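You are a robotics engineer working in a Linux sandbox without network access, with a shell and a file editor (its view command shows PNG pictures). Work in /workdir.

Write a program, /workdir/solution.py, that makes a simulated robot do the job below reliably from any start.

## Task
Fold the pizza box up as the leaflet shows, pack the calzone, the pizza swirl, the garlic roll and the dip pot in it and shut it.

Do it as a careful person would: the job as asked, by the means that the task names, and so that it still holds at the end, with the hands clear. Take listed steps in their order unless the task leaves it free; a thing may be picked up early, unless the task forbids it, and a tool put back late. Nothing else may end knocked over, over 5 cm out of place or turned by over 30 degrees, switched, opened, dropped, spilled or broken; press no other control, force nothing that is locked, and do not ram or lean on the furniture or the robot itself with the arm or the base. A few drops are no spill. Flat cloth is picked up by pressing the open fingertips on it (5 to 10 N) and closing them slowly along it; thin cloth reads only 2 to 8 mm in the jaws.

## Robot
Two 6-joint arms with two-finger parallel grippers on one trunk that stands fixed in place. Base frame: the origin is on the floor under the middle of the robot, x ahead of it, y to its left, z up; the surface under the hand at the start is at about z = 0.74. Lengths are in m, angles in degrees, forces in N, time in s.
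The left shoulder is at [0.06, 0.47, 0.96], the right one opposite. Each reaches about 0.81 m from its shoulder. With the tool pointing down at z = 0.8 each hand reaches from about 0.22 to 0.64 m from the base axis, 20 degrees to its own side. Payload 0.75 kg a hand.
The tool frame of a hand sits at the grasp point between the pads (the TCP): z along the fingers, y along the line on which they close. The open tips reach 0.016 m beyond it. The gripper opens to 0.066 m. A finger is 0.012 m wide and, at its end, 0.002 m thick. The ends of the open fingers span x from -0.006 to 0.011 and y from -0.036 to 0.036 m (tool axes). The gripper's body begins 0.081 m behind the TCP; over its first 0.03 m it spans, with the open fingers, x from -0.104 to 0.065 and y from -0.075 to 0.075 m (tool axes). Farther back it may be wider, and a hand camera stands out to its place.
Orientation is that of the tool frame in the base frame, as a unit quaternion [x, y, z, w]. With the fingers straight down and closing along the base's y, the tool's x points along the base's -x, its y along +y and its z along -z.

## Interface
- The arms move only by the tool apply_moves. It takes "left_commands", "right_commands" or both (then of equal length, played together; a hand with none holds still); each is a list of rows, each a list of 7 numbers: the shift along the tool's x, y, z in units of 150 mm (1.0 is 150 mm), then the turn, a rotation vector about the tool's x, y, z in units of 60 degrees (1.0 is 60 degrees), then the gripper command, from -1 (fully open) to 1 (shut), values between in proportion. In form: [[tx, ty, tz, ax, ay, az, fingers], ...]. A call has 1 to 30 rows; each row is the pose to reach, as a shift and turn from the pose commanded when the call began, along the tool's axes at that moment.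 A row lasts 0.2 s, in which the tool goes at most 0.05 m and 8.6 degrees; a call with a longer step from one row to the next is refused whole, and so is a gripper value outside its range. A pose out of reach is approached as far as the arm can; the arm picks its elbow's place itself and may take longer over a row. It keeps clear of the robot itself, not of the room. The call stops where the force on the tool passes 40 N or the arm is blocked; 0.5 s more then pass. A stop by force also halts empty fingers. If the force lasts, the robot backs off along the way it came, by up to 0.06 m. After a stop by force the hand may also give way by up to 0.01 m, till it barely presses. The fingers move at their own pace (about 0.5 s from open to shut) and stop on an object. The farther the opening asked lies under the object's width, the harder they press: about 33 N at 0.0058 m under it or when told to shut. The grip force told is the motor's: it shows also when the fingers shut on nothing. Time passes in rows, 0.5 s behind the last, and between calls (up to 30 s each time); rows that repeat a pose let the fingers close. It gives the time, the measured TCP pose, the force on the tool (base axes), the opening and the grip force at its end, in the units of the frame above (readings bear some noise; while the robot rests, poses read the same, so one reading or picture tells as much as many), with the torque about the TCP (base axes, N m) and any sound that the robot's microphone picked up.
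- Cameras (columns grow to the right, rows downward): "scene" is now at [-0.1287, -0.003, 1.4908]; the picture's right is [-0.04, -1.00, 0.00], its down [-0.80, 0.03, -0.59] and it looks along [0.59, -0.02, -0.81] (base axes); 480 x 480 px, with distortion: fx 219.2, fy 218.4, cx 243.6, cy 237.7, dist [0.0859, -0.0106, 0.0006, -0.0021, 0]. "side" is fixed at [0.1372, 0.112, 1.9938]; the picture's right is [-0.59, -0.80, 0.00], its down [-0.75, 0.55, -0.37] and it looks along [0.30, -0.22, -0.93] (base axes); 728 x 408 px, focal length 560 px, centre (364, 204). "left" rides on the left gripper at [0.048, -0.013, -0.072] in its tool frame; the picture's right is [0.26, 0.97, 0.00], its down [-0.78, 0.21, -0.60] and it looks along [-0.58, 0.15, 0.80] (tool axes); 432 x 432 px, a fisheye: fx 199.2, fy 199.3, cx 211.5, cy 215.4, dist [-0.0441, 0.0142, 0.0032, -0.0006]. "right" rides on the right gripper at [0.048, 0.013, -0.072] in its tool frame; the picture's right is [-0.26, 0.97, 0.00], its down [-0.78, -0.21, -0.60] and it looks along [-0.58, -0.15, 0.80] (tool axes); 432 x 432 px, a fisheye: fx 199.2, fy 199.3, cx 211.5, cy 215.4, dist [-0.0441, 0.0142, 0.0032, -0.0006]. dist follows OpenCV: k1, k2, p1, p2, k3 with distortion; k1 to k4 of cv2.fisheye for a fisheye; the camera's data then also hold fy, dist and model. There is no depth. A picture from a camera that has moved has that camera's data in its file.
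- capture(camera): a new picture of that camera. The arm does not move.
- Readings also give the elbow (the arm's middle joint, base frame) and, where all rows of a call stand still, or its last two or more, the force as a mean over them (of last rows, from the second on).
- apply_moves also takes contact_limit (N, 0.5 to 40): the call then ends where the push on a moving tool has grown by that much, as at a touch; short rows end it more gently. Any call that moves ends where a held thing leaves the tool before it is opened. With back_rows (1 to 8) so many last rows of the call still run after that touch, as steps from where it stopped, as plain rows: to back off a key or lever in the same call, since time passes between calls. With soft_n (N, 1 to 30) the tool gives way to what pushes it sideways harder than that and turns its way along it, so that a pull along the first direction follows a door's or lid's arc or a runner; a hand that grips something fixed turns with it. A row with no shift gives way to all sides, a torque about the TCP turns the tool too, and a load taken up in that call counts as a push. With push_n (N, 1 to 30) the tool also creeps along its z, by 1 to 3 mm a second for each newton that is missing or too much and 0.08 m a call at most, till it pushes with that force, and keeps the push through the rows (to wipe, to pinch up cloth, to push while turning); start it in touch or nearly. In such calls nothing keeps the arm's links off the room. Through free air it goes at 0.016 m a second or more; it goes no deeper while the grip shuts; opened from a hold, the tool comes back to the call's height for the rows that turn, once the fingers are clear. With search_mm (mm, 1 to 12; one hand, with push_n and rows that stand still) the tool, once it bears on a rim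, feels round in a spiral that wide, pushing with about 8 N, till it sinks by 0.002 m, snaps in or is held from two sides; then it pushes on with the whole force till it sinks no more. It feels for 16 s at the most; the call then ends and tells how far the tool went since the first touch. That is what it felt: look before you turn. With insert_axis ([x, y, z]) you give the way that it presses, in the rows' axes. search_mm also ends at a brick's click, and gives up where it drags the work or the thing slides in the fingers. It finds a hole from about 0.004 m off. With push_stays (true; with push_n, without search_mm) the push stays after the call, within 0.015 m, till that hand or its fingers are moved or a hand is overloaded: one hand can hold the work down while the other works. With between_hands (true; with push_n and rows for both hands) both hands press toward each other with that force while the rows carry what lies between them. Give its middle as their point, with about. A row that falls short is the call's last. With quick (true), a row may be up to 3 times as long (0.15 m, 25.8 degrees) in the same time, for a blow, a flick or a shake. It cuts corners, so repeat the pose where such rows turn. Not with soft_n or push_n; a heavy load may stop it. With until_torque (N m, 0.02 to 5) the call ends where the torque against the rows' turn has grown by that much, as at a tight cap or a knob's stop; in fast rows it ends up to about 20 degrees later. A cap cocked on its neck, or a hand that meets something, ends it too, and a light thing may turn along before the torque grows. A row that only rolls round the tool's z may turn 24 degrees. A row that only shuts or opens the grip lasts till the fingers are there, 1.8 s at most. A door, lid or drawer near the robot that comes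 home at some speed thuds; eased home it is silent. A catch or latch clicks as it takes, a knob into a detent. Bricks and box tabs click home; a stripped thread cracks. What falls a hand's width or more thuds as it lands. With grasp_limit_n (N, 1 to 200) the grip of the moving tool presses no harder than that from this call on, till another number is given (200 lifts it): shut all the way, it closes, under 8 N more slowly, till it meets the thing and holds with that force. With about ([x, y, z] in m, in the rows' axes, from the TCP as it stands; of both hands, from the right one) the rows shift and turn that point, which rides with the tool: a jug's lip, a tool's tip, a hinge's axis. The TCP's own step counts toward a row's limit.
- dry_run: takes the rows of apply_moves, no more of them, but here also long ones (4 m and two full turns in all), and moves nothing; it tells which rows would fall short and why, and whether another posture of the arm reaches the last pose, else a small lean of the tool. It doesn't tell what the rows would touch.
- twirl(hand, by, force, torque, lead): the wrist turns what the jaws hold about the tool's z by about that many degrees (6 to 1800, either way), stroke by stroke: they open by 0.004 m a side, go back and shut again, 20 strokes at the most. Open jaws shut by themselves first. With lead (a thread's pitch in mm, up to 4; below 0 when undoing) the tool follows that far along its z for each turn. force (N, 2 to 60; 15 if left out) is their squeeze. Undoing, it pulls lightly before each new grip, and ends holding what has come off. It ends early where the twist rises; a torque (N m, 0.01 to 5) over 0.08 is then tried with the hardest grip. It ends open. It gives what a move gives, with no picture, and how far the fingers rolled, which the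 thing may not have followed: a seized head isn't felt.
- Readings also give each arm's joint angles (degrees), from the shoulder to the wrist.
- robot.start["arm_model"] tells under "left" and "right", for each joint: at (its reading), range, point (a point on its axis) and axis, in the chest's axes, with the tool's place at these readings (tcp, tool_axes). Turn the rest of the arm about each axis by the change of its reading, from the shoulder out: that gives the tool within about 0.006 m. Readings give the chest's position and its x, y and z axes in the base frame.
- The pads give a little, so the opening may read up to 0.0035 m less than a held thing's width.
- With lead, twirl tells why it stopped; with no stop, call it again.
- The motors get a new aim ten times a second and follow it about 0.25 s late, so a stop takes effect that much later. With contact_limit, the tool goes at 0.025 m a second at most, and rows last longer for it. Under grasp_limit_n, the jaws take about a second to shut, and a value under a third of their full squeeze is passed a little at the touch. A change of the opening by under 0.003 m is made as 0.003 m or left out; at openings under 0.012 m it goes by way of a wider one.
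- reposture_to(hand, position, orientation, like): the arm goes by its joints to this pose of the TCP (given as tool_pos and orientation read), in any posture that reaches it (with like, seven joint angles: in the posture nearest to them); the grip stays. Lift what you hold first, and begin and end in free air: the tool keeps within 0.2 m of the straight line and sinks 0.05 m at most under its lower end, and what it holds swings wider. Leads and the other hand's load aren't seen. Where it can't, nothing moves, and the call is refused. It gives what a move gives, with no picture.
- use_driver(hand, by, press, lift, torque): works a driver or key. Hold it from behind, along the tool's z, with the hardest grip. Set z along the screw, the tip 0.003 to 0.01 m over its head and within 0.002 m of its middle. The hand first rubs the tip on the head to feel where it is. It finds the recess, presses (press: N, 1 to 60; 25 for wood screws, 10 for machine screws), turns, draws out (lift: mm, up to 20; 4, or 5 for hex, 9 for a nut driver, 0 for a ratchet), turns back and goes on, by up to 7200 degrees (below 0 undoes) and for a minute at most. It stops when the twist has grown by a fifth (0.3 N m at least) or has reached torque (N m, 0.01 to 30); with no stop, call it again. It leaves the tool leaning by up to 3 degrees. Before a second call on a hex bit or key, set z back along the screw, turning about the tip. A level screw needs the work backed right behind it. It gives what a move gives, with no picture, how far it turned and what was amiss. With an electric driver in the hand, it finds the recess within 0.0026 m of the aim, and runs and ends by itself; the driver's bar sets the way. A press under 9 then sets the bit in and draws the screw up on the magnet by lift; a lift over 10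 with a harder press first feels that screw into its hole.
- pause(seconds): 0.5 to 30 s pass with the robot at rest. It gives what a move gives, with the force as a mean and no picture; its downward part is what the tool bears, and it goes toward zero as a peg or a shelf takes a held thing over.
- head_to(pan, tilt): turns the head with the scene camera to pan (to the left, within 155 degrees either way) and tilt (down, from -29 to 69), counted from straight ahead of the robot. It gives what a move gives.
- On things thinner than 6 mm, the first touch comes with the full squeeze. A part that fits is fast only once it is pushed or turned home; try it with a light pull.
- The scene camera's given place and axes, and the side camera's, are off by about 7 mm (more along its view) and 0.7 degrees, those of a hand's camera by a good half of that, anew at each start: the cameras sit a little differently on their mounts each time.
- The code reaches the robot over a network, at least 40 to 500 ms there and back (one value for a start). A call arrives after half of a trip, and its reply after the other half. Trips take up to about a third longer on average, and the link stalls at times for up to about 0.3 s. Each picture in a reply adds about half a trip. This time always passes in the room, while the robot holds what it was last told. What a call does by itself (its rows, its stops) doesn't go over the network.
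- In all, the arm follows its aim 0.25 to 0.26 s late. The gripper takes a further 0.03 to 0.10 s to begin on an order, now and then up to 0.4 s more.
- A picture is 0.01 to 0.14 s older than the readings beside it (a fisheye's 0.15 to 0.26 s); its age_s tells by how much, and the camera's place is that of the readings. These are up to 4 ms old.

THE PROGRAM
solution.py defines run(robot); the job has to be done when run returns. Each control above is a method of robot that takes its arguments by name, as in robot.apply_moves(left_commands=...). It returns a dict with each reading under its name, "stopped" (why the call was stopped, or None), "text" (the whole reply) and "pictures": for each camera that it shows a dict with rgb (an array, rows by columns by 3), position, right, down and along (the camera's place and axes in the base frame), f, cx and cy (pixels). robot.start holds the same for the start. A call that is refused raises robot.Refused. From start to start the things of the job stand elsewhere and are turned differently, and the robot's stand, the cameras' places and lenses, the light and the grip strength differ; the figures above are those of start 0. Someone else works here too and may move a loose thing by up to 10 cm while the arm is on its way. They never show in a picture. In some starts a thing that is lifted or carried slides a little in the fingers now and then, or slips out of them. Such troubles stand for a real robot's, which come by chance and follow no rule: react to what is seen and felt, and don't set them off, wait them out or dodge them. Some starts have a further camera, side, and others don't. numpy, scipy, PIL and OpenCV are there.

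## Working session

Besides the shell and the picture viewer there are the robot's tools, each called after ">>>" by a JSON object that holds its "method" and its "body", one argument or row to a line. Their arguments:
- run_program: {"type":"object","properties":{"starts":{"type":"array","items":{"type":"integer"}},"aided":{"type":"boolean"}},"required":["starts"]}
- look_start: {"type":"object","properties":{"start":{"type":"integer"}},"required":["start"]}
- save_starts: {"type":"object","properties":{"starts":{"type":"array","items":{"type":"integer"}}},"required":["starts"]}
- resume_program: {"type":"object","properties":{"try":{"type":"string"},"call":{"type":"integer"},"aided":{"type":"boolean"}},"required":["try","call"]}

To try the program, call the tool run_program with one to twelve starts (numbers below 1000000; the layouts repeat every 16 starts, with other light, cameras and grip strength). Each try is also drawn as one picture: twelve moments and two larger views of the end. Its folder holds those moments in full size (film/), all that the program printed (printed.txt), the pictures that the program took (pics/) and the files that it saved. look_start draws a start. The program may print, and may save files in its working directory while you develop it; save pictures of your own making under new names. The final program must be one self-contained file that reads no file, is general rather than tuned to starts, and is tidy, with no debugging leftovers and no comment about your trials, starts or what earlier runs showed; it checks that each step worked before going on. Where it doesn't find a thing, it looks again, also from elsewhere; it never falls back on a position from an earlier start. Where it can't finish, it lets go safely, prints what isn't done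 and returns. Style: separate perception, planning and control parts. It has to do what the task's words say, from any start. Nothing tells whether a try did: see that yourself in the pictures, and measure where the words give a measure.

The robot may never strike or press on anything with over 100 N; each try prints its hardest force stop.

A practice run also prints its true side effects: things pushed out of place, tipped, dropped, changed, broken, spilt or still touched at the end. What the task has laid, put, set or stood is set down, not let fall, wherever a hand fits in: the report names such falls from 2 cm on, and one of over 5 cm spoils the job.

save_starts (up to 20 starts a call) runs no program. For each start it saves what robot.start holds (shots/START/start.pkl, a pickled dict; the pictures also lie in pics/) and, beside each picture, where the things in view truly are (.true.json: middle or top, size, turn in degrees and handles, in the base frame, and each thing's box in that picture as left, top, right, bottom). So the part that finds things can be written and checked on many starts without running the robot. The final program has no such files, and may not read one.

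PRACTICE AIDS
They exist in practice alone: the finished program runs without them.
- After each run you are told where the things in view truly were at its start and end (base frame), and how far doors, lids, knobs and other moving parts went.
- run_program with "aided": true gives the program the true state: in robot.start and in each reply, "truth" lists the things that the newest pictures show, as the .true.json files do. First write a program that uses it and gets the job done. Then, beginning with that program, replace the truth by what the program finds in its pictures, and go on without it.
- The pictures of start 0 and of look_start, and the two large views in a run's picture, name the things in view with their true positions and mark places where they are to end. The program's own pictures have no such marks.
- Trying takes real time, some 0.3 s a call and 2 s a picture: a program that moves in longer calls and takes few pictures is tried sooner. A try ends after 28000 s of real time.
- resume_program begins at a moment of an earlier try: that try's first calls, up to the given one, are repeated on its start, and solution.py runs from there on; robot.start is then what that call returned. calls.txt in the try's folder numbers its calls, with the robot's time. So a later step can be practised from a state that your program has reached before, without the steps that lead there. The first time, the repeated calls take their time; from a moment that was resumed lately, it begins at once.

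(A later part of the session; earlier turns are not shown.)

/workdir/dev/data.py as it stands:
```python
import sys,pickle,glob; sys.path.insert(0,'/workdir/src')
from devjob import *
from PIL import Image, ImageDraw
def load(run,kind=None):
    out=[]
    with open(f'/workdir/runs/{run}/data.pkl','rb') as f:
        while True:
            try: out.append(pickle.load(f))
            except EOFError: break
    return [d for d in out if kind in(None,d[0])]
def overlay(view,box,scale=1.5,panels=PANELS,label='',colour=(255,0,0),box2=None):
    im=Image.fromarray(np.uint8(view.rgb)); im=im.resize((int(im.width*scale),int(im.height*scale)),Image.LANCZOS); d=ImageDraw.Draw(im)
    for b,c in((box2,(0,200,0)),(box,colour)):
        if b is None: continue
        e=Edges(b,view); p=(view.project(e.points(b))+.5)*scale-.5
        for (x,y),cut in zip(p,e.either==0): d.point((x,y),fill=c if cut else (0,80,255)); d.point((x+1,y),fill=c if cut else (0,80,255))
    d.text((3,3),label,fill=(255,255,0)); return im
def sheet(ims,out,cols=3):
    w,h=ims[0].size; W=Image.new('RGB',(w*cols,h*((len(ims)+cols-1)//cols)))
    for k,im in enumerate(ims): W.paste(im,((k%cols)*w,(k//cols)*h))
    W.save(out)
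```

>>> {"method": "run_program", "body": {
  "starts": [0,2,4,5,8,10,13,14],
  "aided": true
}}

```text
start 0: the program ran to its end; ended at 881 s after 410 calls; force stops 2, the hardest at 40 N; side effects: none; picture: runs/066_start0/film.png
truly, at the start (base frame, m): pizza box middle [0.423, -0.202, 0.741], turned -170.0 degrees; calzone middle [0.406, 0.088, 0.762], turned -84.0 degrees; pizza box inside top [0.424, -0.204, 0.743], turned -170.0 degrees; pizza swirl middle [0.486, 0.088, 0.76], turned -50.0 degrees; garlic roll middle [0.566, 0.088, 0.762], turned -90.0 degrees; dip pot middle [0.644, 0.089, 0.762], turned -80.0 degrees; pizza box right side middle [0.309, -0.221, 0.741], turned to 0.0 degrees (shut 90.0, open 0.0); pizza box right back ear middle [0.33, -0.34, 0.741], turned to 0.0 degrees (shut 90.0, open 0.0); pizza box right front ear middle [0.289, -0.101, 0.741], turned to -0.0 degrees (shut 90.0, open 0.0); pizza box back wall middle [0.444, -0.321, 0.741], turned to -0.0 degrees (shut 90.0, open 0.0); pizza box front wall middle [0.403, -0.083, 0.741], turned to -0.0 degrees (shut 90.0, open 0.0); pizza box wall top middle [0.399, -0.056, 0.741], turned to -0.0 degrees (shut 90.0, open 0.0); pizza box left side middle [0.538, -0.183, 0.741], turned to 0.0 degrees (shut 90.0, open 0.0); pizza box inner wall middle [0.394, -0.03, 0.741], turned to 0.0 degrees (shut 90.0, open 0.0); pizza box left back ear middle [0.557, -0.302, 0.741], turned to 0.0 degrees (shut 90.0, open 0.0); pizza box left front ear middle [0.517, -0.062, 0.741], turned to -0.0 degrees (shut 90.0, open 0.0)
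truly, at the end (base frame, m): pizza box middle [0.568, -0.208, 0.741], turned -179.0 degrees; calzone middle [0.406, 0.088, 0.762], turned -84.0 degrees; pizza box inside top [0.568, -0.209, 0.743], turned -179.0 degrees; pizza swirl middle [0.486, 0.088, 0.76], turned -50.0 degrees; garlic roll middle [0.566, 0.088, 0.762], turned -90.0 degrees; dip pot middle [0.644, 0.089, 0.762], turned -80.0 degrees; pizza box right lid wing middle [0.466, -0.449, 0.742], turned to 0.1 degrees (shut 90.0, open 0.0); pizza box right back ear middle [0.457, -0.33, 0.752], turned to 0.2 degrees (shut 90.0, open 0.0); folded class t-shirt middle [0.526, 0.273, 0.791], turned -90.0 degrees; pizza box lid middle [0.572, -0.444, 0.741], turned to 0.0 degrees (shut 90.0, open 0.0); pizza box lid flap middle [0.574, -0.555, 0.742], turned to 0.0 degrees (shut 90.0, open 0.0); folded class t-shirt middle [0.528, 0.28, 0.771], turned -89.0 degrees; folded class t-shirt middle [0.516, 0.274, 0.75], turned -91.0 degrees; pizza box back wall middle [0.57, -0.328, 0.741], turned to -0.0 degrees (shut 90.0, open 0.0); pizza box right side middle [0.454, -0.21, 0.752], turned to 25.7 degrees (shut 90.0, open 0.0)
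truly, parts that move: pizza box right side turns from 90 (shut) to 0 (open) degrees: 0 at the start, 0 to 53.4 on the way, 25.7 at the end; pizza box right back ear turns from 90 (shut) to 0 (open) degrees: 0 at the start, 0 to 0.3 on the way, 0.2 at the end; pizza box right front ear turns from 90 (shut) to 0 (open) degrees: -0 at the start, -0 to 0.4 on the way, 0.3 at the end; pizza box back wall turns from 90 (shut) to 0 (open) degrees: -0 at the start, -0.9 to 0.2 on the way, -0 at the end; pizza box front wall turns from 90 (shut) to 0 (open) degrees: -0 at the start, -0 to 0.8 on the way, 0.4 at the end; pizza box wall top turns from 90 (shut) to 0 (open) degrees: -0 at the start, -0.1 to -0 on the way, -0.1 at the end; pizza box left side turns from 90 (shut) to 0 (open) degrees: 0 at the start, 0 to 154.4 on the way, 89.9 at the end; pizza box inner wall turns from 90 (shut) to 0 (open) degrees: 0 at the start, 0 to 0 on the way, -0 at the end
FAIL fold up the near side 407 the right arm has no clear way to [ 672. -213.  859.] approach
FAIL fold up the near side 410 the right arm has no clear way to [ 672. -213.  859.] approach
FAIL fold up the near side 410 the right arm has no clear way to [ 672. -213.  859.] approach
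410 t880 END fold up the near side  | nS=26 fS=90 fBE=-27 fFE=-27 box 568 -208 741 yaw 1 tilt 0
wall 946

start 2: the program ran to its end; ended at 1172 s after 668 calls; force stops 8, the hardest at 40 N; side effects: none; picture: runs/066_start2/film.png
truly, at the start (base frame, m): pizza box middle [0.405, -0.221, 0.741], turned -179.0 degrees; calzone middle [0.265, 0.125, 0.762], turned -87.0 degrees; pizza box inside top [0.406, -0.222, 0.743], turned -179.0 degrees; pizza swirl middle [0.345, 0.121, 0.76], turned -53.0 degrees; garlic roll middle [0.425, 0.118, 0.762], turned -93.0 degrees; dip pot middle [0.503, 0.114, 0.762], turned -83.0 degrees; pizza box right front ear middle [0.287, -0.101, 0.741], turned to -0.0 degrees (shut 90.0, open 0.0); pizza box front wall middle [0.402, -0.1, 0.741], turned to -0.0 degrees (shut 90.0, open 0.0); pizza box wall top middle [0.402, -0.073, 0.741], turned to -0.0 degrees (shut 90.0, open 0.0); pizza box inner wall middle [0.401, -0.046, 0.741], turned to 0.0 degrees (shut 90.0, open 0.0); pizza box right side middle [0.29, -0.224, 0.741], turned to 0.0 degrees (shut 90.0, open 0.0); pizza box left front ear middle [0.518, -0.095, 0.741], turned to -0.0 degrees (shut 90.0, open 0.0); cooling board middle [0.385, 0.12, 0.745], turned -93.0 degrees; pizza box left side middle [0.521, -0.218, 0.741], turned to 0.0 degrees (shut 90.0, open 0.0); pizza box right back ear middle [0.293, -0.344, 0.741], turned to 0.0 degrees (shut 90.0, open 0.0); pizza box back wall middle [0.409, -0.341, 0.741], turned to -0.0 degrees (shut 90.0, open 0.0)
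truly, at the end (base frame, m): pizza box middle [0.495, -0.203, 0.742], turned -179.0 degrees; calzone middle [0.265, 0.125, 0.762], turned -87.0 degrees; pizza box inside top [0.495, -0.205, 0.743], turned -179.0 degrees; pizza swirl middle [0.345, 0.121, 0.76], turned -53.0 degrees; garlic roll middle [0.425, 0.118, 0.762], turned -93.0 degrees; dip pot middle [0.503, 0.114, 0.762], turned -83.0 degrees; pizza box right lid wing middle [0.394, -0.445, 0.742], turned to 1.2 degrees (shut 90.0, open 0.0); folded class t-shirt middle [0.426, 0.323, 0.791], turned -90.0 degrees; folded class t-shirt middle [0.428, 0.33, 0.771], turned -89.0 degrees; pizza box right back ear middle [0.383, -0.326, 0.75], turned to 0.3 degrees (shut 90.0, open 0.0); folded class t-shirt middle [0.416, 0.324, 0.75], turned -91.0 degrees; pizza box lid middle [0.5, -0.439, 0.741], turned to 0.0 degrees (shut 90.0, open 0.0); pizza box lid flap middle [0.503, -0.55, 0.741], turned to 0.0 degrees (shut 90.0, open 0.0); pizza box back wall middle [0.497, -0.324, 0.742], turned to -0.0 degrees (shut 90.0, open 0.0); pizza box left lid wing middle [0.606, -0.44, 0.742], turned to 0.3 degrees (shut 90.0, open 0.0); pizza box right side middle [0.38, -0.206, 0.75], turned to 20.1 degrees (shut 90.0, open 0.0)
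truly, parts that move: pizza box right front ear turns from 90 (shut) to 0 (open) degrees: -0 at the start, -0 to 0.9 on the way, 0.3 at the end; pizza box front wall turns from 90 (shut) to 0 (open) degrees: -0 at the start, -0 to 1 on the way, 0.3 at the end; pizza box wall top turns from 90 (shut) to 0 (open) degrees: -0 at the start, -0.2 to -0 on the way, -0.1 at the end; pizza box inner wall turns from 90 (shut) to 0 (open) degrees: 0 at the start, -0.1 to 0 on the way, -0.1 at the end; pizza box right side turns from 90 (shut) to 0 (open) degrees: 0 at the start, 0 to 80.8 on the way, 20.1 at the end; pizza box left front ear turns from 90 (shut) to 0 (open) degrees: -0 at the start, -58.2 to -0 on the way, -6.6 at the end; pizza box left side turns from 90 (shut) to 0 (open) degrees: 0 at the start, 0 to 156.2 on the way, 89.8 at the end; pizza box right back ear turns from 90 (shut) to 0 (open) degrees: 0 at the start, 0 to 0.5 on the way, 0.3 at the end
FAIL fold up the near side 624 the right hand does not hold the card pinch
FAIL turn in the near back ear 642 the right hand does not hold the card station
FAIL turn in the near back ear 653 the right hand does not hold the card station
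FAIL turn in the near back ear 665 the right hand does not hold the card station
668 t1172 END turn in the near back ear  | nS=20 fFE=-7 fS=90 nW=1 fBE=-14 box 495 -203 742 yaw 1 tilt 0
wall 1158

start 4: the program ran to its end; ended at 815 s after 455 calls; force stops 1, the hardest at 40 N; side effects: none; picture: runs/066_start4/film.png
truly, at the start (base frame, m): pizza box middle [0.343, -0.15, 0.741], turned 168.0 degrees; calzone middle [0.36, 0.154, 0.762], turned -87.0 degrees; pizza box inside top [0.342, -0.152, 0.743], turned 168.0 degrees; pizza swirl middle [0.44, 0.15, 0.76], turned -53.0 degrees; garlic roll middle [0.52, 0.145, 0.762], turned -93.0 degrees; dip pot middle [0.598, 0.141, 0.762], turned -83.0 degrees; cooling board middle [0.48, 0.147, 0.745], turned -93.0 degrees; pizza box inner wall middle [0.38, 0.021, 0.741], turned to 0.0 degrees (shut 90.0, open 0.0); folded class t-shirt middle [0.426, 0.373, 0.791], turned -90.0 degrees; pizza box wall top middle [0.374, -0.006, 0.741], turned to -0.0 degrees (shut 90.0, open 0.0); folded class t-shirt middle [0.428, 0.38, 0.771], turned -89.0 degrees; folded class t-shirt middle [0.416, 0.374, 0.75], turned -91.0 degrees; pizza box front wall middle [0.368, -0.032, 0.741], turned to -0.0 degrees (shut 90.0, open 0.0); pizza box right front ear middle [0.256, -0.006, 0.741], turned to -0.0 degrees (shut 90.0, open 0.0); pizza box right side middle [0.23, -0.126, 0.741], turned to 0.0 degrees (shut 90.0, open 0.0); pizza box left front ear middle [0.482, -0.055, 0.741], turned to -0.0 degrees (shut 90.0, open 0.0)
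truly, at the end (base frame, m): pizza box middle [0.393, -0.098, 0.741], turned 131.0 degrees; calzone middle [0.361, 0.16, 0.762], turned -87.0 degrees; pizza box inside top [0.391, -0.099, 0.743], turned 131.0 degrees; pizza swirl middle [0.441, 0.156, 0.76], turned -53.0 degrees; garlic roll middle [0.52, 0.152, 0.762], turned -93.0 degrees; dip pot middle [0.598, 0.148, 0.762], turned -83.0 degrees; folded class t-shirt middle [0.426, 0.373, 0.791], turned -90.0 degrees; folded class t-shirt middle [0.428, 0.38, 0.771], turned -89.0 degrees; folded class t-shirt middle [0.416, 0.374, 0.75], turned -91.0 degrees; pizza box left lid wing middle [0.28, -0.335, 0.742], turned to 0.2 degrees (shut 90.0, open 0.0); pizza box left back ear middle [0.375, -0.262, 0.752], turned to 0.0 degrees (shut 90.0, open 0.0); pizza box lid flap middle [0.13, -0.325, 0.741], turned to 0.0 degrees (shut 90.0, open 0.0); pizza box lid middle [0.214, -0.252, 0.742], turned to -0.0 degrees (shut 90.0, open 0.0); pizza box back wall middle [0.301, -0.177, 0.742], turned to 0.0 degrees (shut 90.0, open 0.0); pizza box left side middle [0.466, -0.184, 0.752], turned to 26.0 degrees (shut 90.0, open 0.0)
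truly, parts that move: pizza box inner wall turns from 90 (shut) to 0 (open) degrees: 0 at the start, 0 to 0.2 on the way, 0.2 at the end; pizza box wall top turns from 90 (shut) to 0 (open) degrees: -0 at the start, -0.1 to 0.3 on the way, 0.3 at the end; pizza box front wall turns from 90 (shut) to 0 (open) degrees: -0 at the start, -0 to 0.9 on the way, 0.2 at the end; pizza box right front ear turns from 90 (shut) to 0 (open) degrees: -0 at the start, -0 to 0.4 on the way, 0.2 at the end; pizza box right side turns from 90 (shut) to 0 (open) degrees: 0 at the start, 0 to 0.5 on the way, 0.4 at the end; pizza box left front ear turns from 90 (shut) to 0 (open) degrees: -0 at the start, -0 to -0 on the way, -0 at the end; pizza box right back ear turns from 90 (shut) to 0 (open) degrees: 0 at the start, 0 to 0.3 on the way, 0.3 at the end; pizza box back wall turns from 90 (shut) to 0 (open) degrees: -0 at the start, -0 to 0.2 on the way, 0 at the end
FAIL fold up the far side 326 the box does not stay where it is needed approach
FAIL fold up the far side 389 the box does not stay where it is needed approach
FAIL fold up the far side 452 the box does not stay where it is needed approach
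455 t814 END fold up the far side  | fS=26 box 393 -98 741 yaw -49 tilt 0
wall 866

start 5: the program ran to its end; ended at 890 s after 474 calls; force stops 2, the hardest at 41 N; side effects: none; picture: runs/066_start5/film.png
truly, at the start (base frame, m): pizza box middle [0.423, -0.162, 0.741], turned 179.0 degrees; calzone middle [0.254, 0.104, 0.762], turned -80.0 degrees; pizza box inside top [0.423, -0.163, 0.743], turned 179.0 degrees; pizza swirl middle [0.334, 0.11, 0.76], turned -46.0 degrees; garlic roll middle [0.414, 0.116, 0.762], turned -86.0 degrees; dip pot middle [0.492, 0.122, 0.762], turned -76.0 degrees; cooling board middle [0.374, 0.113, 0.745], turned -86.0 degrees; pizza box right side middle [0.307, -0.16, 0.741], turned to 0.0 degrees (shut 90.0, open 0.0); pizza box right front ear middle [0.309, -0.038, 0.741], turned to -0.0 degrees (shut 90.0, open 0.0); pizza box front wall middle [0.424, -0.041, 0.741], turned to -0.0 degrees (shut 90.0, open 0.0); pizza box wall top middle [0.425, -0.014, 0.741], turned to -0.0 degrees (shut 90.0, open 0.0); folded class t-shirt middle [0.426, 0.323, 0.791], turned -90.0 degrees; pizza box inner wall middle [0.425, 0.013, 0.741], turned to 0.0 degrees (shut 90.0, open 0.0); folded class t-shirt middle [0.428, 0.33, 0.771], turned -89.0 degrees; pizza box right back ear middle [0.306, -0.281, 0.741], turned to 0.0 degrees (shut 90.0, open 0.0); folded class t-shirt middle [0.416, 0.324, 0.75], turned -91.0 degrees
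truly, at the end (base frame, m): pizza box middle [0.48, -0.209, 0.741], turned -174.0 degrees; calzone middle [0.254, 0.111, 0.762], turned -81.0 degrees; pizza box inside top [0.481, -0.211, 0.743], turned -174.0 degrees; pizza swirl middle [0.334, 0.115, 0.76], turned -47.0 degrees; garlic roll middle [0.414, 0.12, 0.762], turned -87.0 degrees; dip pot middle [0.491, 0.124, 0.762], turned -77.0 degrees; pizza box right lid wing middle [0.4, -0.458, 0.742], turned to 0.1 degrees (shut 90.0, open 0.0); folded class t-shirt middle [0.426, 0.323, 0.791], turned -90.0 degrees; folded class t-shirt middle [0.428, 0.33, 0.771], turned -89.0 degrees; pizza box right back ear middle [0.382, -0.34, 0.755], turned to 0.3 degrees (shut 90.0, open 0.0); folded class t-shirt middle [0.416, 0.324, 0.75], turned -91.0 degrees; pizza box lid middle [0.505, -0.444, 0.741], turned to -0.0 degrees (shut 90.0, open 0.0); pizza box lid flap middle [0.516, -0.554, 0.741], turned to 0.0 degrees (shut 90.0, open 0.0); pizza box back wall middle [0.493, -0.329, 0.741], turned to 0.0 degrees (shut 90.0, open 0.0); pizza box right side middle [0.37, -0.22, 0.755], turned to 34.7 degrees (shut 90.0, open 0.0); pizza box left lid wing middle [0.61, -0.436, 0.742], turned to 0.3 degrees (shut 90.0, open 0.0)
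truly, parts that move: pizza box right side turns from 90 (shut) to 0 (open) degrees: 0 at the start, 0 to 63.2 on the way, 34.7 at the end; pizza box right front ear turns from 90 (shut) to 0 (open) degrees: -0 at the start, -0 to 0.6 on the way, 0.4 at the end; pizza box front wall turns from 90 (shut) to 0 (open) degrees: -0 at the start, -0 to 0.8 on the way, 0.3 at the end; pizza box wall top turns from 90 (shut) to 0 (open) degrees: -0 at the start, -0 to 0.3 on the way, 0 at the end; pizza box inner wall turns from 90 (shut) to 0 (open) degrees: 0 at the start, 0 to 0.2 on the way, 0 at the end; pizza box right back ear turns from 90 (shut) to 0 (open) degrees: 0 at the start, 0 to 0.4 on the way, 0.3 at the end; pizza box back wall turns from 90 (shut) to 0 (open) degrees: -0 at the start, -0.4 to 0.4 on the way, 0 at the end; pizza box left side turns from 90 (shut) to 0 (open) degrees: 0 at the start, 0 to 158.7 on the way, 89 at the end
FAIL fold up the far side 259 the right arm stopped in row 12 (right hand): the force on the tool pa move
FAIL fold up the near side 471 the right arm has no clear way to [ 590. -189.  859.] approach
FAIL fold up the near side 474 the right arm has no clear way to [ 590. -189.  859.] approach
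FAIL fold up the near side 474 the right arm has no clear way to [ 590. -189.  859.] approach
474 t890 END fold up the near side  | nS=35 fS=89 fBE=-37 fFE=-22 box 480 -209 741 yaw 6 tilt 0
wall 917

start 8: the program ran to its end; ended at 665 s after 436 calls; force stops 3, the hardest at 47 N; side effects: none; picture: runs/066_start8/film.png
truly, at the start (base frame, m): pizza box middle [0.319, -0.23, 0.741], turned 171.0 degrees; calzone middle [0.284, 0.087, 0.762], turned -88.0 degrees; pizza box inside top [0.319, -0.232, 0.743], turned 171.0 degrees; pizza swirl middle [0.364, 0.082, 0.76], turned -54.0 degrees; garlic roll middle [0.444, 0.078, 0.762], turned -94.0 degrees; dip pot middle [0.522, 0.073, 0.762], turned -84.0 degrees; pizza box left side middle [0.433, -0.249, 0.741], turned to 0.0 degrees (shut 90.0, open 0.0); pizza box leaflet middle [0.599, -0.313, 0.873], turned -93.0 degrees; pizza box left front ear middle [0.453, -0.128, 0.741], turned to -0.0 degrees (shut 90.0, open 0.0); pizza box left back ear middle [0.413, -0.368, 0.741], turned to 0.0 degrees (shut 90.0, open 0.0); pizza box front wall middle [0.339, -0.111, 0.741], turned to -0.0 degrees (shut 90.0, open 0.0); pizza box back wall middle [0.299, -0.349, 0.741], turned to -0.0 degrees (shut 90.0, open 0.0); pizza box wall top middle [0.343, -0.084, 0.741], turned to -0.0 degrees (shut 90.0, open 0.0); pizza box inner wall middle [0.347, -0.057, 0.741], turned to 0.0 degrees (shut 90.0, open 0.0); pizza box right side middle [0.205, -0.211, 0.741], turned to 0.0 degrees (shut 90.0, open 0.0); pizza box right front ear middle [0.225, -0.091, 0.741], turned to -0.0 degrees (shut 90.0, open 0.0)
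truly, at the end (base frame, m): pizza box middle [0.341, -0.192, 0.741], turned 151.0 degrees; calzone middle [0.286, 0.095, 0.762], turned -89.0 degrees; pizza box inside top [0.34, -0.193, 0.743], turned 151.0 degrees; pizza swirl middle [0.365, 0.088, 0.76], turned -55.0 degrees; garlic roll middle [0.445, 0.082, 0.762], turned -95.0 degrees; dip pot middle [0.523, 0.075, 0.762], turned -85.0 degrees; pizza box left lid wing middle [0.319, -0.453, 0.742], turned to 0.3 degrees (shut 90.0, open 0.0); pizza box left back ear middle [0.383, -0.351, 0.751], turned to 0.0 degrees (shut 90.0, open 0.0); pizza box lid middle [0.228, -0.399, 0.741], turned to -0.0 degrees (shut 90.0, open 0.0); folded class t-shirt middle [0.376, 0.273, 0.791], turned -90.0 degrees; pizza box lid flap middle [0.175, -0.497, 0.741], turned to 0.0 degrees (shut 90.0, open 0.0); folded class t-shirt middle [0.378, 0.28, 0.771], turned -89.0 degrees; pizza box back wall middle [0.283, -0.298, 0.741], turned to 0.0 degrees (shut 90.0, open 0.0); folded class t-shirt middle [0.366, 0.274, 0.75], turned -91.0 degrees; pizza box leaflet middle [0.599, -0.313, 0.873], turned -93.0 degrees; pizza box right lid wing middle [0.133, -0.352, 0.742], turned to 0.0 degrees (shut 90.0, open 0.0)
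truly, parts that move: pizza box left side turns from 90 (shut) to 0 (open) degrees: 0 at the start, 0 to 49.1 on the way, 24.6 at the end; pizza box left front ear turns from 90 (shut) to 0 (open) degrees: -0 at the start, -0 to 4.9 on the way, 4.9 at the end; pizza box left back ear turns from 90 (shut) to 0 (open) degrees: 0 at the start, 0 to 0.1 on the way, 0 at the end; pizza box front wall turns from 90 (shut) to 0 (open) degrees: -0 at the start, -0 to 0.6 on the way, 0 at the end; pizza box back wall turns from 90 (shut) to 0 (open) degrees: -0 at the start, -0 to 0.2 on the way, 0 at the end; pizza box wall top turns from 90 (shut) to 0 (open) degrees: -0 at the start, -0.1 to 0.2 on the way, 0.2 at the end; pizza box inner wall turns from 90 (shut) to 0 (open) degrees: 0 at the start, -0.1 to 0.1 on the way, 0.1 at the end; pizza box right side turns from 90 (shut) to 0 (open) degrees: 0 at the start, 0 to 0.3 on the way, 0.2 at the end
FAIL fold up the far side 308 the box does not stay where it is needed approach
FAIL fold up the far side 370 the box does not stay where it is needed approach
FAIL fold up the far side 433 the box does not stay where it is needed approach
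436 t665 END fold up the far side  | fS=25 fFE=5 box 341 -192 741 yaw -29 tilt 0
wall 747

start 10: the program ran to its end; ended at 1636 s after 956 calls; force stops 4, the hardest at 40 N; side effects: none; picture: runs/066_start10/film.png
truly, at the start (base frame, m): pizza box middle [0.366, -0.258, 0.741], turned -176.0 degrees; calzone middle [0.264, 0.057, 0.762], turned -87.0 degrees; pizza box inside top [0.366, -0.259, 0.743], turned -176.0 degrees; pizza swirl middle [0.344, 0.053, 0.76], turned -53.0 degrees; garlic roll middle [0.424, 0.05, 0.762], turned -93.0 degrees; dip pot middle [0.501, 0.046, 0.762], turned -83.0 degrees; pizza box left side middle [0.482, -0.25, 0.741], turned to 0.0 degrees (shut 90.0, open 0.0); pizza box front wall middle [0.359, -0.137, 0.741], turned to -0.0 degrees (shut 90.0, open 0.0); cooling board middle [0.384, 0.052, 0.745], turned -93.0 degrees; pizza box right side middle [0.251, -0.265, 0.741], turned to 0.0 degrees (shut 90.0, open 0.0); pizza box back wall middle [0.374, -0.378, 0.741], turned to -0.0 degrees (shut 90.0, open 0.0); pizza box leaflet middle [0.614, -0.323, 0.873], turned -85.0 degrees; pizza box wall top middle [0.357, -0.11, 0.741], turned to -0.0 degrees (shut 90.0, open 0.0); pizza box inner wall middle [0.355, -0.083, 0.741], turned to 0.0 degrees (shut 90.0, open 0.0); pizza box left front ear middle [0.474, -0.128, 0.741], turned to -0.0 degrees (shut 90.0, open 0.0); pizza box right front ear middle [0.243, -0.143, 0.741], turned to -0.0 degrees (shut 90.0, open 0.0)
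truly, at the end (base frame, m): pizza box middle [0.326, -0.106, 0.745], turned 175.0 degrees; calzone middle [0.262, 0.079, 0.762], turned -91.0 degrees; pizza box inside top [0.326, -0.107, 0.746], turned 175.0 degrees; pizza swirl middle [0.343, 0.069, 0.76], turned -56.0 degrees; garlic roll middle [0.422, 0.061, 0.762], turned -97.0 degrees; dip pot middle [0.499, 0.051, 0.762], turned -87.0 degrees; pizza box lid flap middle [0.295, -0.451, 0.742], turned to 0.0 degrees (shut 90.0, open 0.0); folded class t-shirt middle [0.376, 0.273, 0.791], turned -90.0 degrees; pizza box lid middle [0.305, -0.341, 0.742], turned to 0.6 degrees (shut 90.0, open 0.0); pizza box left lid wing middle [0.41, -0.353, 0.742], turned to 0.5 degrees (shut 90.0, open 0.0); folded class t-shirt middle [0.378, 0.28, 0.771], turned -89.0 degrees; pizza box right lid wing middle [0.199, -0.335, 0.742], turned to 0.3 degrees (shut 90.0, open 0.0); folded class t-shirt middle [0.366, 0.274, 0.75], turned -91.0 degrees; pizza box leaflet middle [0.621, -0.321, 0.873], turned -84.0 degrees; pizza box left back ear middle [0.383, -0.207, 0.767], turned to 84.9 degrees (shut 90.0, open 0.0); pizza box back wall middle [0.315, -0.226, 0.742], turned to 1.0 degrees (shut 90.0, open 0.0)
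truly, parts that move: pizza box left side turns from 90 (shut) to 0 (open) degrees: 0 at the start, 0 to 149.3 on the way, 87.4 at the end; pizza box front wall turns from 90 (shut) to 0 (open) degrees: -0 at the start, -1 to 75.3 on the way, 31.6 at the end; pizza box right side turns from 90 (shut) to 0 (open) degrees: 0 at the start, 0 to 145.2 on the way, 84.6 at the end; pizza box back wall turns from 90 (shut) to 0 (open) degrees: -0 at the start, -2.7 to 1.6 on the way, 1 at the end; pizza box wall top turns from 90 (shut) to 0 (open) degrees: -0 at the start, -0.1 to 12.7 on the way, 0.7 at the end; pizza box inner wall turns from 90 (shut) to 0 (open) degrees: 0 at the start, -0.1 to 11.2 on the way, 0.5 at the end; pizza box left front ear turns from 90 (shut) to 0 (open) degrees: -0 at the start, -33.2 to 161.1 on the way, 88.1 at the end; pizza box right front ear turns from 90 (shut) to 0 (open) degrees: -0 at the start, -46.9 to 0.4 on the way, -23.4 at the end
FAIL lock the front wall 942 the box is not where it was station
FAIL lock the front wall 949 the box is not where it was station
FAIL lock the front wall 956 the box is not where it was station
956 t1636 END lock the front wall  | fS=87 FW=32 nS=85 BW=1 fFE=88 nFE=-23 nBE=83 fBE=85 box 326 -106 745 yaw -5 tilt 2
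wall 1642

start 13: the program ran to its end; ended at 725 s after 454 calls; force stops 1, the hardest at 47 N; side effects: none; picture: runs/066_start13/film.png
truly, at the start (base frame, m): pizza box middle [0.322, -0.173, 0.741], turned 175.0 degrees; calzone middle [0.228, 0.151, 0.762], turned -81.0 degrees; pizza box inside top [0.322, -0.175, 0.743], turned 175.0 degrees; pizza swirl middle [0.307, 0.155, 0.76], turned -47.0 degrees; garlic roll middle [0.387, 0.16, 0.762], turned -87.0 degrees; dip pot middle [0.465, 0.165, 0.762], turned -77.0 degrees; cooling board middle [0.347, 0.158, 0.745], turned -87.0 degrees; folded class t-shirt middle [0.376, 0.373, 0.791], turned -90.0 degrees; pizza box front wall middle [0.333, -0.053, 0.741], turned to -0.0 degrees (shut 90.0, open 0.0); pizza box wall top middle [0.336, -0.025, 0.741], turned to -0.0 degrees (shut 90.0, open 0.0); folded class t-shirt middle [0.378, 0.38, 0.771], turned -89.0 degrees; pizza box inner wall middle [0.338, 0.001, 0.741], turned to 0.0 degrees (shut 90.0, open 0.0); pizza box left side middle [0.437, -0.184, 0.741], turned to 0.0 degrees (shut 90.0, open 0.0); pizza box right side middle [0.207, -0.162, 0.741], turned to 0.0 degrees (shut 90.0, open 0.0); folded class t-shirt middle [0.366, 0.374, 0.75], turned -91.0 degrees; pizza box left front ear middle [0.448, -0.062, 0.741], turned to -0.0 degrees (shut 90.0, open 0.0)
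truly, at the end (base frame, m): pizza box middle [0.331, -0.112, 0.742], turned 153.0 degrees; calzone middle [0.228, 0.16, 0.762], turned -80.0 degrees; pizza box inside top [0.33, -0.113, 0.743], turned 153.0 degrees; pizza swirl middle [0.308, 0.165, 0.76], turned -46.0 degrees; garlic roll middle [0.387, 0.169, 0.762], turned -87.0 degrees; dip pot middle [0.465, 0.174, 0.762], turned -77.0 degrees; folded class t-shirt middle [0.376, 0.373, 0.791], turned -90.0 degrees; folded class t-shirt middle [0.378, 0.38, 0.771], turned -89.0 degrees; folded class t-shirt middle [0.366, 0.374, 0.75], turned -91.0 degrees; pizza box left lid wing middle [0.315, -0.373, 0.742], turned to 0.2 degrees (shut 90.0, open 0.0); pizza box lid flap middle [0.172, -0.421, 0.742], turned to 0.0 degrees (shut 90.0, open 0.0); pizza box lid middle [0.223, -0.322, 0.741], turned to -0.0 degrees (shut 90.0, open 0.0); pizza box left back ear middle [0.377, -0.271, 0.75], turned to 0.0 degrees (shut 90.0, open 0.0); pizza box back wall middle [0.276, -0.219, 0.741], turned to 0.0 degrees (shut 90.0, open 0.0); pizza box right lid wing middle [0.127, -0.276, 0.742], turned to 0.0 degrees (shut 90.0, open 0.0); cooling board middle [0.347, 0.167, 0.745], turned -87.0 degrees
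truly, parts that move: pizza box front wall turns from 90 (shut) to 0 (open) degrees: -0 at the start, -0 to 1 on the way, 0.5 at the end; pizza box wall top turns from 90 (shut) to 0 (open) degrees: -0 at the start, -0.1 to 0.7 on the way, 0.7 at the end; pizza box inner wall turns from 90 (shut) to 0 (open) degrees: 0 at the start, 0 to 0.5 on the way, 0.5 at the end; pizza box left side turns from 90 (shut) to 0 (open) degrees: 0 at the start, 0 to 42.7 on the way, 20.5 at the end; pizza box right side turns from 90 (shut) to 0 (open) degrees: 0 at the start, 0 to 0.4 on the way, 0.3 at the end; pizza box left front ear turns from 90 (shut) to 0 (open) degrees: -0 at the start, -0 to 6.2 on the way, 3.4 at the end; pizza box right front ear turns from 90 (shut) to 0 (open) degrees: -0 at the start, -0 to 0.4 on the way, 0.1 at the end; pizza box lid flap turns from 90 (shut) to 0 (open) degrees: 0 at the start, 0 to 0 on the way, 0 at the end
FAIL fold up the far side 325 the box does not stay where it is needed approach
FAIL fold up the far side 388 the box does not stay where it is needed approach
FAIL fold up the far side 451 the box does not stay where it is needed approach
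454 t724 END fold up the far side  | fS=20 fFE=3 box 331 -112 742 yaw -27 tilt 0
wall 771

start 14: the program ran to its end; ended at 1031 s after 652 calls; force stops 4, the hardest at 40 N; side effects: none; picture: runs/066_start14/film.png
truly, at the start (base frame, m): pizza box middle [0.445, -0.104, 0.741], turned 144.0 degrees; calzone middle [0.39, 0.231, 0.762], turned -84.0 degrees; pizza box inside top [0.444, -0.105, 0.743], turned 144.0 degrees; pizza swirl middle [0.47, 0.231, 0.76], turned -50.0 degrees; garlic roll middle [0.55, 0.231, 0.762], turned -90.0 degrees; dip pot middle [0.628, 0.231, 0.762], turned -80.0 degrees; pizza box right side middle [0.351, -0.037, 0.741], turned to 0.0 degrees (shut 90.0, open 0.0); pizza box right back ear middle [0.282, -0.134, 0.741], turned to 0.0 degrees (shut 90.0, open 0.0); pizza box back wall middle [0.375, -0.202, 0.741], turned to -0.0 degrees (shut 90.0, open 0.0); pizza box right front ear middle [0.423, 0.063, 0.741], turned to -0.0 degrees (shut 90.0, open 0.0); pizza box right lid wing middle [0.22, -0.237, 0.741], turned to 0.0 degrees (shut 90.0, open 0.0); pizza box front wall middle [0.516, -0.006, 0.741], turned to -0.0 degrees (shut 90.0, open 0.0); pizza box lid middle [0.308, -0.296, 0.741], turned to -0.0 degrees (shut 90.0, open 0.0); pizza box left side middle [0.539, -0.171, 0.741], turned to 0.0 degrees (shut 90.0, open 0.0); pizza box left back ear middle [0.469, -0.269, 0.741], turned to 0.0 degrees (shut 90.0, open 0.0); pizza box wall top middle [0.532, 0.016, 0.741], turned to -0.0 degrees (shut 90.0, open 0.0)
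truly, at the end (base frame, m): pizza box middle [0.483, -0.11, 0.742], turned 88.0 degrees; calzone middle [0.39, 0.231, 0.762], turned -84.0 degrees; pizza box inside top [0.482, -0.11, 0.743], turned 88.0 degrees; pizza swirl middle [0.47, 0.231, 0.76], turned -50.0 degrees; garlic roll middle [0.55, 0.231, 0.762], turned -90.0 degrees; dip pot middle [0.628, 0.231, 0.762], turned -80.0 degrees; folded class t-shirt middle [0.526, 0.423, 0.791], turned -90.0 degrees; folded class t-shirt middle [0.528, 0.43, 0.771], turned -89.0 degrees; folded class t-shirt middle [0.516, 0.424, 0.75], turned -91.0 degrees; pizza box left back ear middle [0.36, -0.21, 0.762], turned to 0.1 degrees (shut 90.0, open 0.0); pizza box left side middle [0.481, -0.214, 0.762], turned to 59.7 degrees (shut 90.0, open 0.0); pizza box left lid wing middle [0.241, -0.209, 0.742], turned to 0.5 degrees (shut 90.0, open 0.0); cooling board middle [0.51, 0.231, 0.745], turned -90.0 degrees
truly, parts that move: pizza box right side turns from 90 (shut) to 0 (open) degrees: 0 at the start, 0 to 0.4 on the way, 0.3 at the end; pizza box right back ear turns from 90 (shut) to 0 (open) degrees: 0 at the start, 0 to 0.4 on the way, 0.3 at the end; pizza box back wall turns from 90 (shut) to 0 (open) degrees: -0 at the start, -0 to 0.6 on the way, 0.1 at the end; pizza box right front ear turns from 90 (shut) to 0 (open) degrees: -0 at the start, -0 to 0.5 on the way, 0.2 at the end; pizza box right lid wing turns from 90 (shut) to 0 (open) degrees: 0 at the start, 0 to 0 on the way, 0 at the end; pizza box front wall turns from 90 (shut) to 0 (open) degrees: -0 at the start, -0 to 1 on the way, 0.1 at the end; pizza box lid turns from 90 (shut) to 0 (open) degrees: -0 at the start, -0 to -0 on the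 way, -0 at the end; pizza box left side turns from 90 (shut) to 0 (open) degrees: 0 at the start, 0 to 105.2 on the way, 59.7 at the end
FAIL fold up the far side 435 the far side does not come up prise
FAIL fold up the far side 645 the box is not where it was approach
FAIL fold up the far side 652 the box is not where it was approach
652 t1031 END fold up the far side  | fS=60 box 483 -110 742 yaw -92 tilt 0
wall 1065
```

```bash
cd /workdir; for s in 0 4 14; do echo == $s; cut -c1-150 runs/066_start$s/detail.txt | head -24; done; grep -c BAD runs/066*/detail.txt; cat dev/lev.py
```

```text
== 0
68 t146  box 423 -202 741 yaw 10 tilt 0
68 t146 done survey the table
72 t158 look 1 at [ 423.  -202.     9.5] moved [0.2 3.3 0.2] err [-0.3 -2.6 -0.1] 
102 t219 look 2 at [ 403.  -201.     5.6] moved [-19.7   3.6  -3.7] err [-0.8 -2.3 -0.1] fS 13(-1) 
105 t224 look 1 at [ 403.  -201.     5.6] moved [0.8 2.3 0.1] err [-0.8 -1.3 -0.1] 
130 t278 look 2 at [ 373.  -198.     1.5] moved [-29.2   4.3  -4.1] err [-0.1 -1.6 -0.3] fS 21(+1) 
133 t282 look 1 at [ 373.  -198.     1.5] moved [0.1 1.6 0.3] err [-0.6 -0.9 -0.4] 
155 t331 look 2 at [ 343.  -193.    -3.8] moved [-29.4   5.9  -4.9] err [-0.8 -2.1 -0.1] fS 26(+2) 
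155 t331 station Lever [ 342.2 -195.1   -3.9] -> [ 393.  -220.    -3.9]
158 t336 look 1 at [ 343.  -193.    -3.8] moved [0.8 2.1 0.1] err [-1.5 -0.9 -0.3] 
167 t353 look 1 at [ 386.  -207.    -4.7] moved [-7.  13.  -0.8] err [-1.6 -2.5 -0.4] 
193 t407 look 2 at [ 356. -198.  -10.] moved [-28.4  11.5  -4.9] err [-1.9 -2.4 -0.3] fS 31(+2) 
193 t407 station Lever [ 354.1 -200.4  -10.4] -> [ 413.  -226.   -10.4]
196 t412 look 1 at [ 356. -198.  -10.] moved [1.9 2.4 0.3] err [-1.5 -0.9 -0.4] 
205 t429 look 1 at [ 407. -215.  -12.] moved [-6.  11.  -1.6] err [-1.9 -2.6 -0.3] 
230 t482 look 2 at [ 381.  -206.   -11.7] moved [-24.1  11.6   0.6] err [-1.4 -3.7 -0.2] fS 61(+3) 
233 t486 look 1 at [ 381.  -206.   -11.7] moved [1.4 3.7 0.2] err [-1.3 -3.1 -0.3] 
251 t560 look 2 at [ 395.  -217.    -3.4] moved [2.  3.  0.6] err [-0.8 -3.5 -0.1] fFE -27(+0) fBE -27(+2) fW 0(+0) fS 91(-0) 
251 t560 fS=91 fBE=-27 fFE=-27 box 395 -217 741 yaw -3 tilt 0
251 t560 done fold up the far side
251 t560 station Lever [ 394.2 -220.5   -3.6] -> [ 460. -220.   -4.]
254 t565 look 1 at [ 395.  -217.    -3.4] moved [0.8 3.5 0.1] err [-0.6 -3.  -0.1] 
269 t591 look 1 at [ 461.  -216.    -3.8] moved [1.  4.  0.2] err [-0.8 -2.3 -0.3] 
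291 STOP stopped in row 1 (right hand): the force on the tool passed its limit at 40 N (the readings are from after the
== 4
69 t143  box 343 -150 741 yaw -12 tilt 0
69 t143 done survey the table
73 t152 look 1 at [ 343.  -150.   -12.3] moved [-2.4  0.8 -0. ] err [ 2.6 -0.7  0. ] 
98 t204 look 2 at [ 335. -144.  -16.] moved [-10.6   6.7  -3.7] err [3.2 0.2 0.3] fS 4(-1) 
101 t208 look 1 at [ 335.  -144.   -15.9] moved [-3.2 -0.2 -0.1] err [ 3.2 -0.1  0.1] 
130 t262 look 2 at [ 321. -128.  -23.] moved [-17.2  16.1  -7.3] err [2.6 0.6 0.4] fS 15(+1) 
130 t262 station Lever [ 323.6 -127.4  -22.6] -> [ 380.  -160.   -22.6]
133 t267 look 1 at [ 321.  -128.   -22.8] moved [-2.6 -0.6 -0.2] err [ 2.3  1.1 -0. ] 
141 t282 look 1 at [ 369.  -149.   -24.9] moved [-11.   11.   -2.3] err [ 2.6 -0.4  0. ] 
167 t334 look 2 at [ 348. -125.  -32.] moved [-23.6  24.4  -7.2] err [ 3.2  0.4 -0.3] fS 19(-0) 
167 t334 station Lever [ 351.2 -124.6  -32.3] -> [ 387.  -153.   -32.3]
170 t338 look 1 at [ 348.  -125.   -32.3] moved [-3.2 -0.4 -0. ] err [ 3.2  0.7 -0.2] 
179 t354 look 1 at [ 376.  -144.   -34.1] moved [-11.    9.   -1.8] err [3.1 0.5 0. ] 
205 t406 look 2 at [ 359. -119.  -42.] moved [-20.1  24.5  -7.9] err [3.1 0.4 0.1] fS 22(-1) 
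205 t406 station Lever [ 362.1 -118.6  -41.9] -> [ 393.  -127.   -41.9]
208 t410 look 1 at [ 359.  -119.   -41.7] moved [-3.1 -0.4  0.2] err [ 3.5  0.8 -0.3] 
217 t425 look 1 at [ 380.  -119.   -42.3] moved [-13.    8.   -0.5] err [2.4 0.7 0.2] 
217 t425 station Lever [ 382.4 -118.3  -42.1] -> [ 393.  -127.   -42.1]
220 t429 look 1 at [ 380.  -119.   -42.3] moved [-2.4 -0.7 -0.2] err [2.  0.4 0.1] 
229 t444 look 1 at [ 381.  -119.   -42.4] moved [-12.    8.   -0.2] err [ 2.6 -0.1  0.2] 
229 t444 station Lever [ 383.6 -119.1  -42.2] -> [ 393.  -127.   -42.2]
232 t448 look 1 at [ 381.  -119.   -42.4] moved [-2.6  0.1 -0.2] err [2.6 0.1 0. ] 
241 t462 look 1 at [ 384.  -120.   -42.6] moved [-9.   7.  -0.4] err [ 2.9 -0.2  0.1] 
259 STOP stopped in row 1 (right hand): the force on the tool passed its limit at 40 N (the readings are from after the
== 14
68 t110  box 445 -104 741 yaw -36 tilt 0
68 t110 done survey the table
72 t117 look 1 at [ 445.  -104.   -35.5] moved [-0.4  7.4  1. ] err [ 0.6 -7.1 -0.9] 
99 t163 look 2 at [437.  -91.  -40.5] moved [-8.6 20.1 -4.1] err [ 0.7 -6.8 -0.7] fS 1(+2) 
102 t166 look 1 at [437.  -91.  -40.5] moved [-0.7  6.8  0.7] err [ 0.9 -6.5 -0.7] 
130 t212 look 2 at [431.  -72.  -47.2] moved [-6.9 25.5 -6. ] err [-0.1 -7.1 -0.9] fS 11(-2) 
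130 t212 station Lever [430.9 -79.1 -48.1] -> [ 466.  -186.   -48.1]
133 t215 look 1 at [431.  -72.  -47.2] moved [0.1 7.1 0.9] err [-0.4 -7.2 -1. ] 
142 t230 look 1 at [ 461.  -166.   -51.5] moved [-5.  20.  -3.4] err [-0.6 -6.5 -0.9] 
162 STOP stopped in row 2 (right hand): the force on the tool passed its limit at 40 N (the readings are from after the
171 t276 look 2 at [ 451.  -145.   -57.3] moved [-9.4 27.5 -4.9] err [ 0.1 -6.5 -1. ] fS 17(-2) 
174 t279 look 1 at [ 451.  -145.   -57.3] moved [-0.1  6.5  1. ] err [ 0.5 -6.8 -0.9] 
187 STOP stopped in row 3 (right hand): the force on the tool passed its limit at 40 N (the readings are from after the
196 t314 look 2 at [ 446.  -122.   -63.2] moved [-5.5 29.8 -5. ] err [-0.6 -6.3 -0.9] fS 15(-2) 
196 t314 station Lever [ 445.4 -128.3  -64. ] -> [ 480. -133.  -64.]
199 t318 look 1 at [ 446.  -122.   -63.2] moved [0.6 6.3 0.9] err [-1.1 -6.9 -0.8] 
208 t330 look 1 at [ 470.  -121.   -63.4] moved [-10.   12.    0.6] err [-0.4 -6.9 -0.8] 
226 STOP stopped in row 2 (right hand): the force on the tool passed its limit at 40 N (the readings are from after the
234 t371 look 2 at [463.  -94.  -68.1] moved [-6.6 33.9 -3.9] err [ 0.2 -6.4 -0.8] fS 17(-2) 
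237 t374 look 1 at [463.  -94.  -68.1] moved [-0.2  6.4  0.8] err [ 0.7 -6.1 -0.6] 
263 t417 look 2 at [453.  -69.  -68.9] moved [-10.7  31.1  -0.2] err [ 0.7 -6.  -1.1] fS 17(-2) 
263 t417 station Lever [453.7 -75.  -70. ] -> [ 480. -126.  -70.]
266 t420 look 1 at [453.  -69.  -68.9] moved [-0.7  6.   1.1] err [ 0.5 -6.6 -1.1] 
275 t434 look 1 at [ 475.  -107.   -70.6] moved [-5.  19.  -0.5] err [-0.2 -7.1 -0.9] 
runs/066_start0/detail.txt:0
runs/066_start10/detail.txt:1
runs/066_start13/detail.txt:0
runs/066_start14/detail.txt:1
runs/066_start2/detail.txt:2
runs/066_start4/detail.txt:0
runs/066_start5/detail.txt:0
runs/066_start8/detail.txt:0
import sys; sys.path.insert(0,'/workdir/dev')
from data import *
class S: pass
def job_of(run,ck='ck_1'):
    s=S(); s.truth={}; return restore(s,f'/workdir/runs/{run}/{ck}.pkl')[0]
def trace(run,a,b,name,ckrun=None):
    job=job_of(ckrun or run); arm=job.right; log=pickle.load(open(f'/workdir/runs/{run}/log.pkl','rb')); s=S(); s.truth={}; s.log=[]
    print(run,'zero',arm.zero,'mount',arm.mount.p)
    for c,n,k,r in log:
        for t in r.get('truth') or []: s.truth[t['name'].replace('pizza box ','')]=t
        s.log=[(c,n,k,r)]
        if a<=c<=b and n!='capture':
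            arm.reply=r; box=truebox(s); cr=box.crease(name).inverse(); o=1 if name.startswith('near') else -1
            i,u=cr(arm.tip(-o)),cr(arm.tip(o))
            if i[2]<9: print(c,'in %.1f %.1f out %.1f %.1f y%.0f'%(i[0],i[2]+1.5,u[0],u[2]+1.5,i[1]),'w%.1f/%.0f'%(arm.width,arm.sensed('finger_force')),'F',(cr.R@arm.force).round().astype(int),'%.1f'%box.angles[name],box.place.round())
if __name__=='__main__': trace(sys.argv[1],int(sys.argv[2]),int(sys.argv[3]),sys.argv[4],*sys.argv[5:])
```

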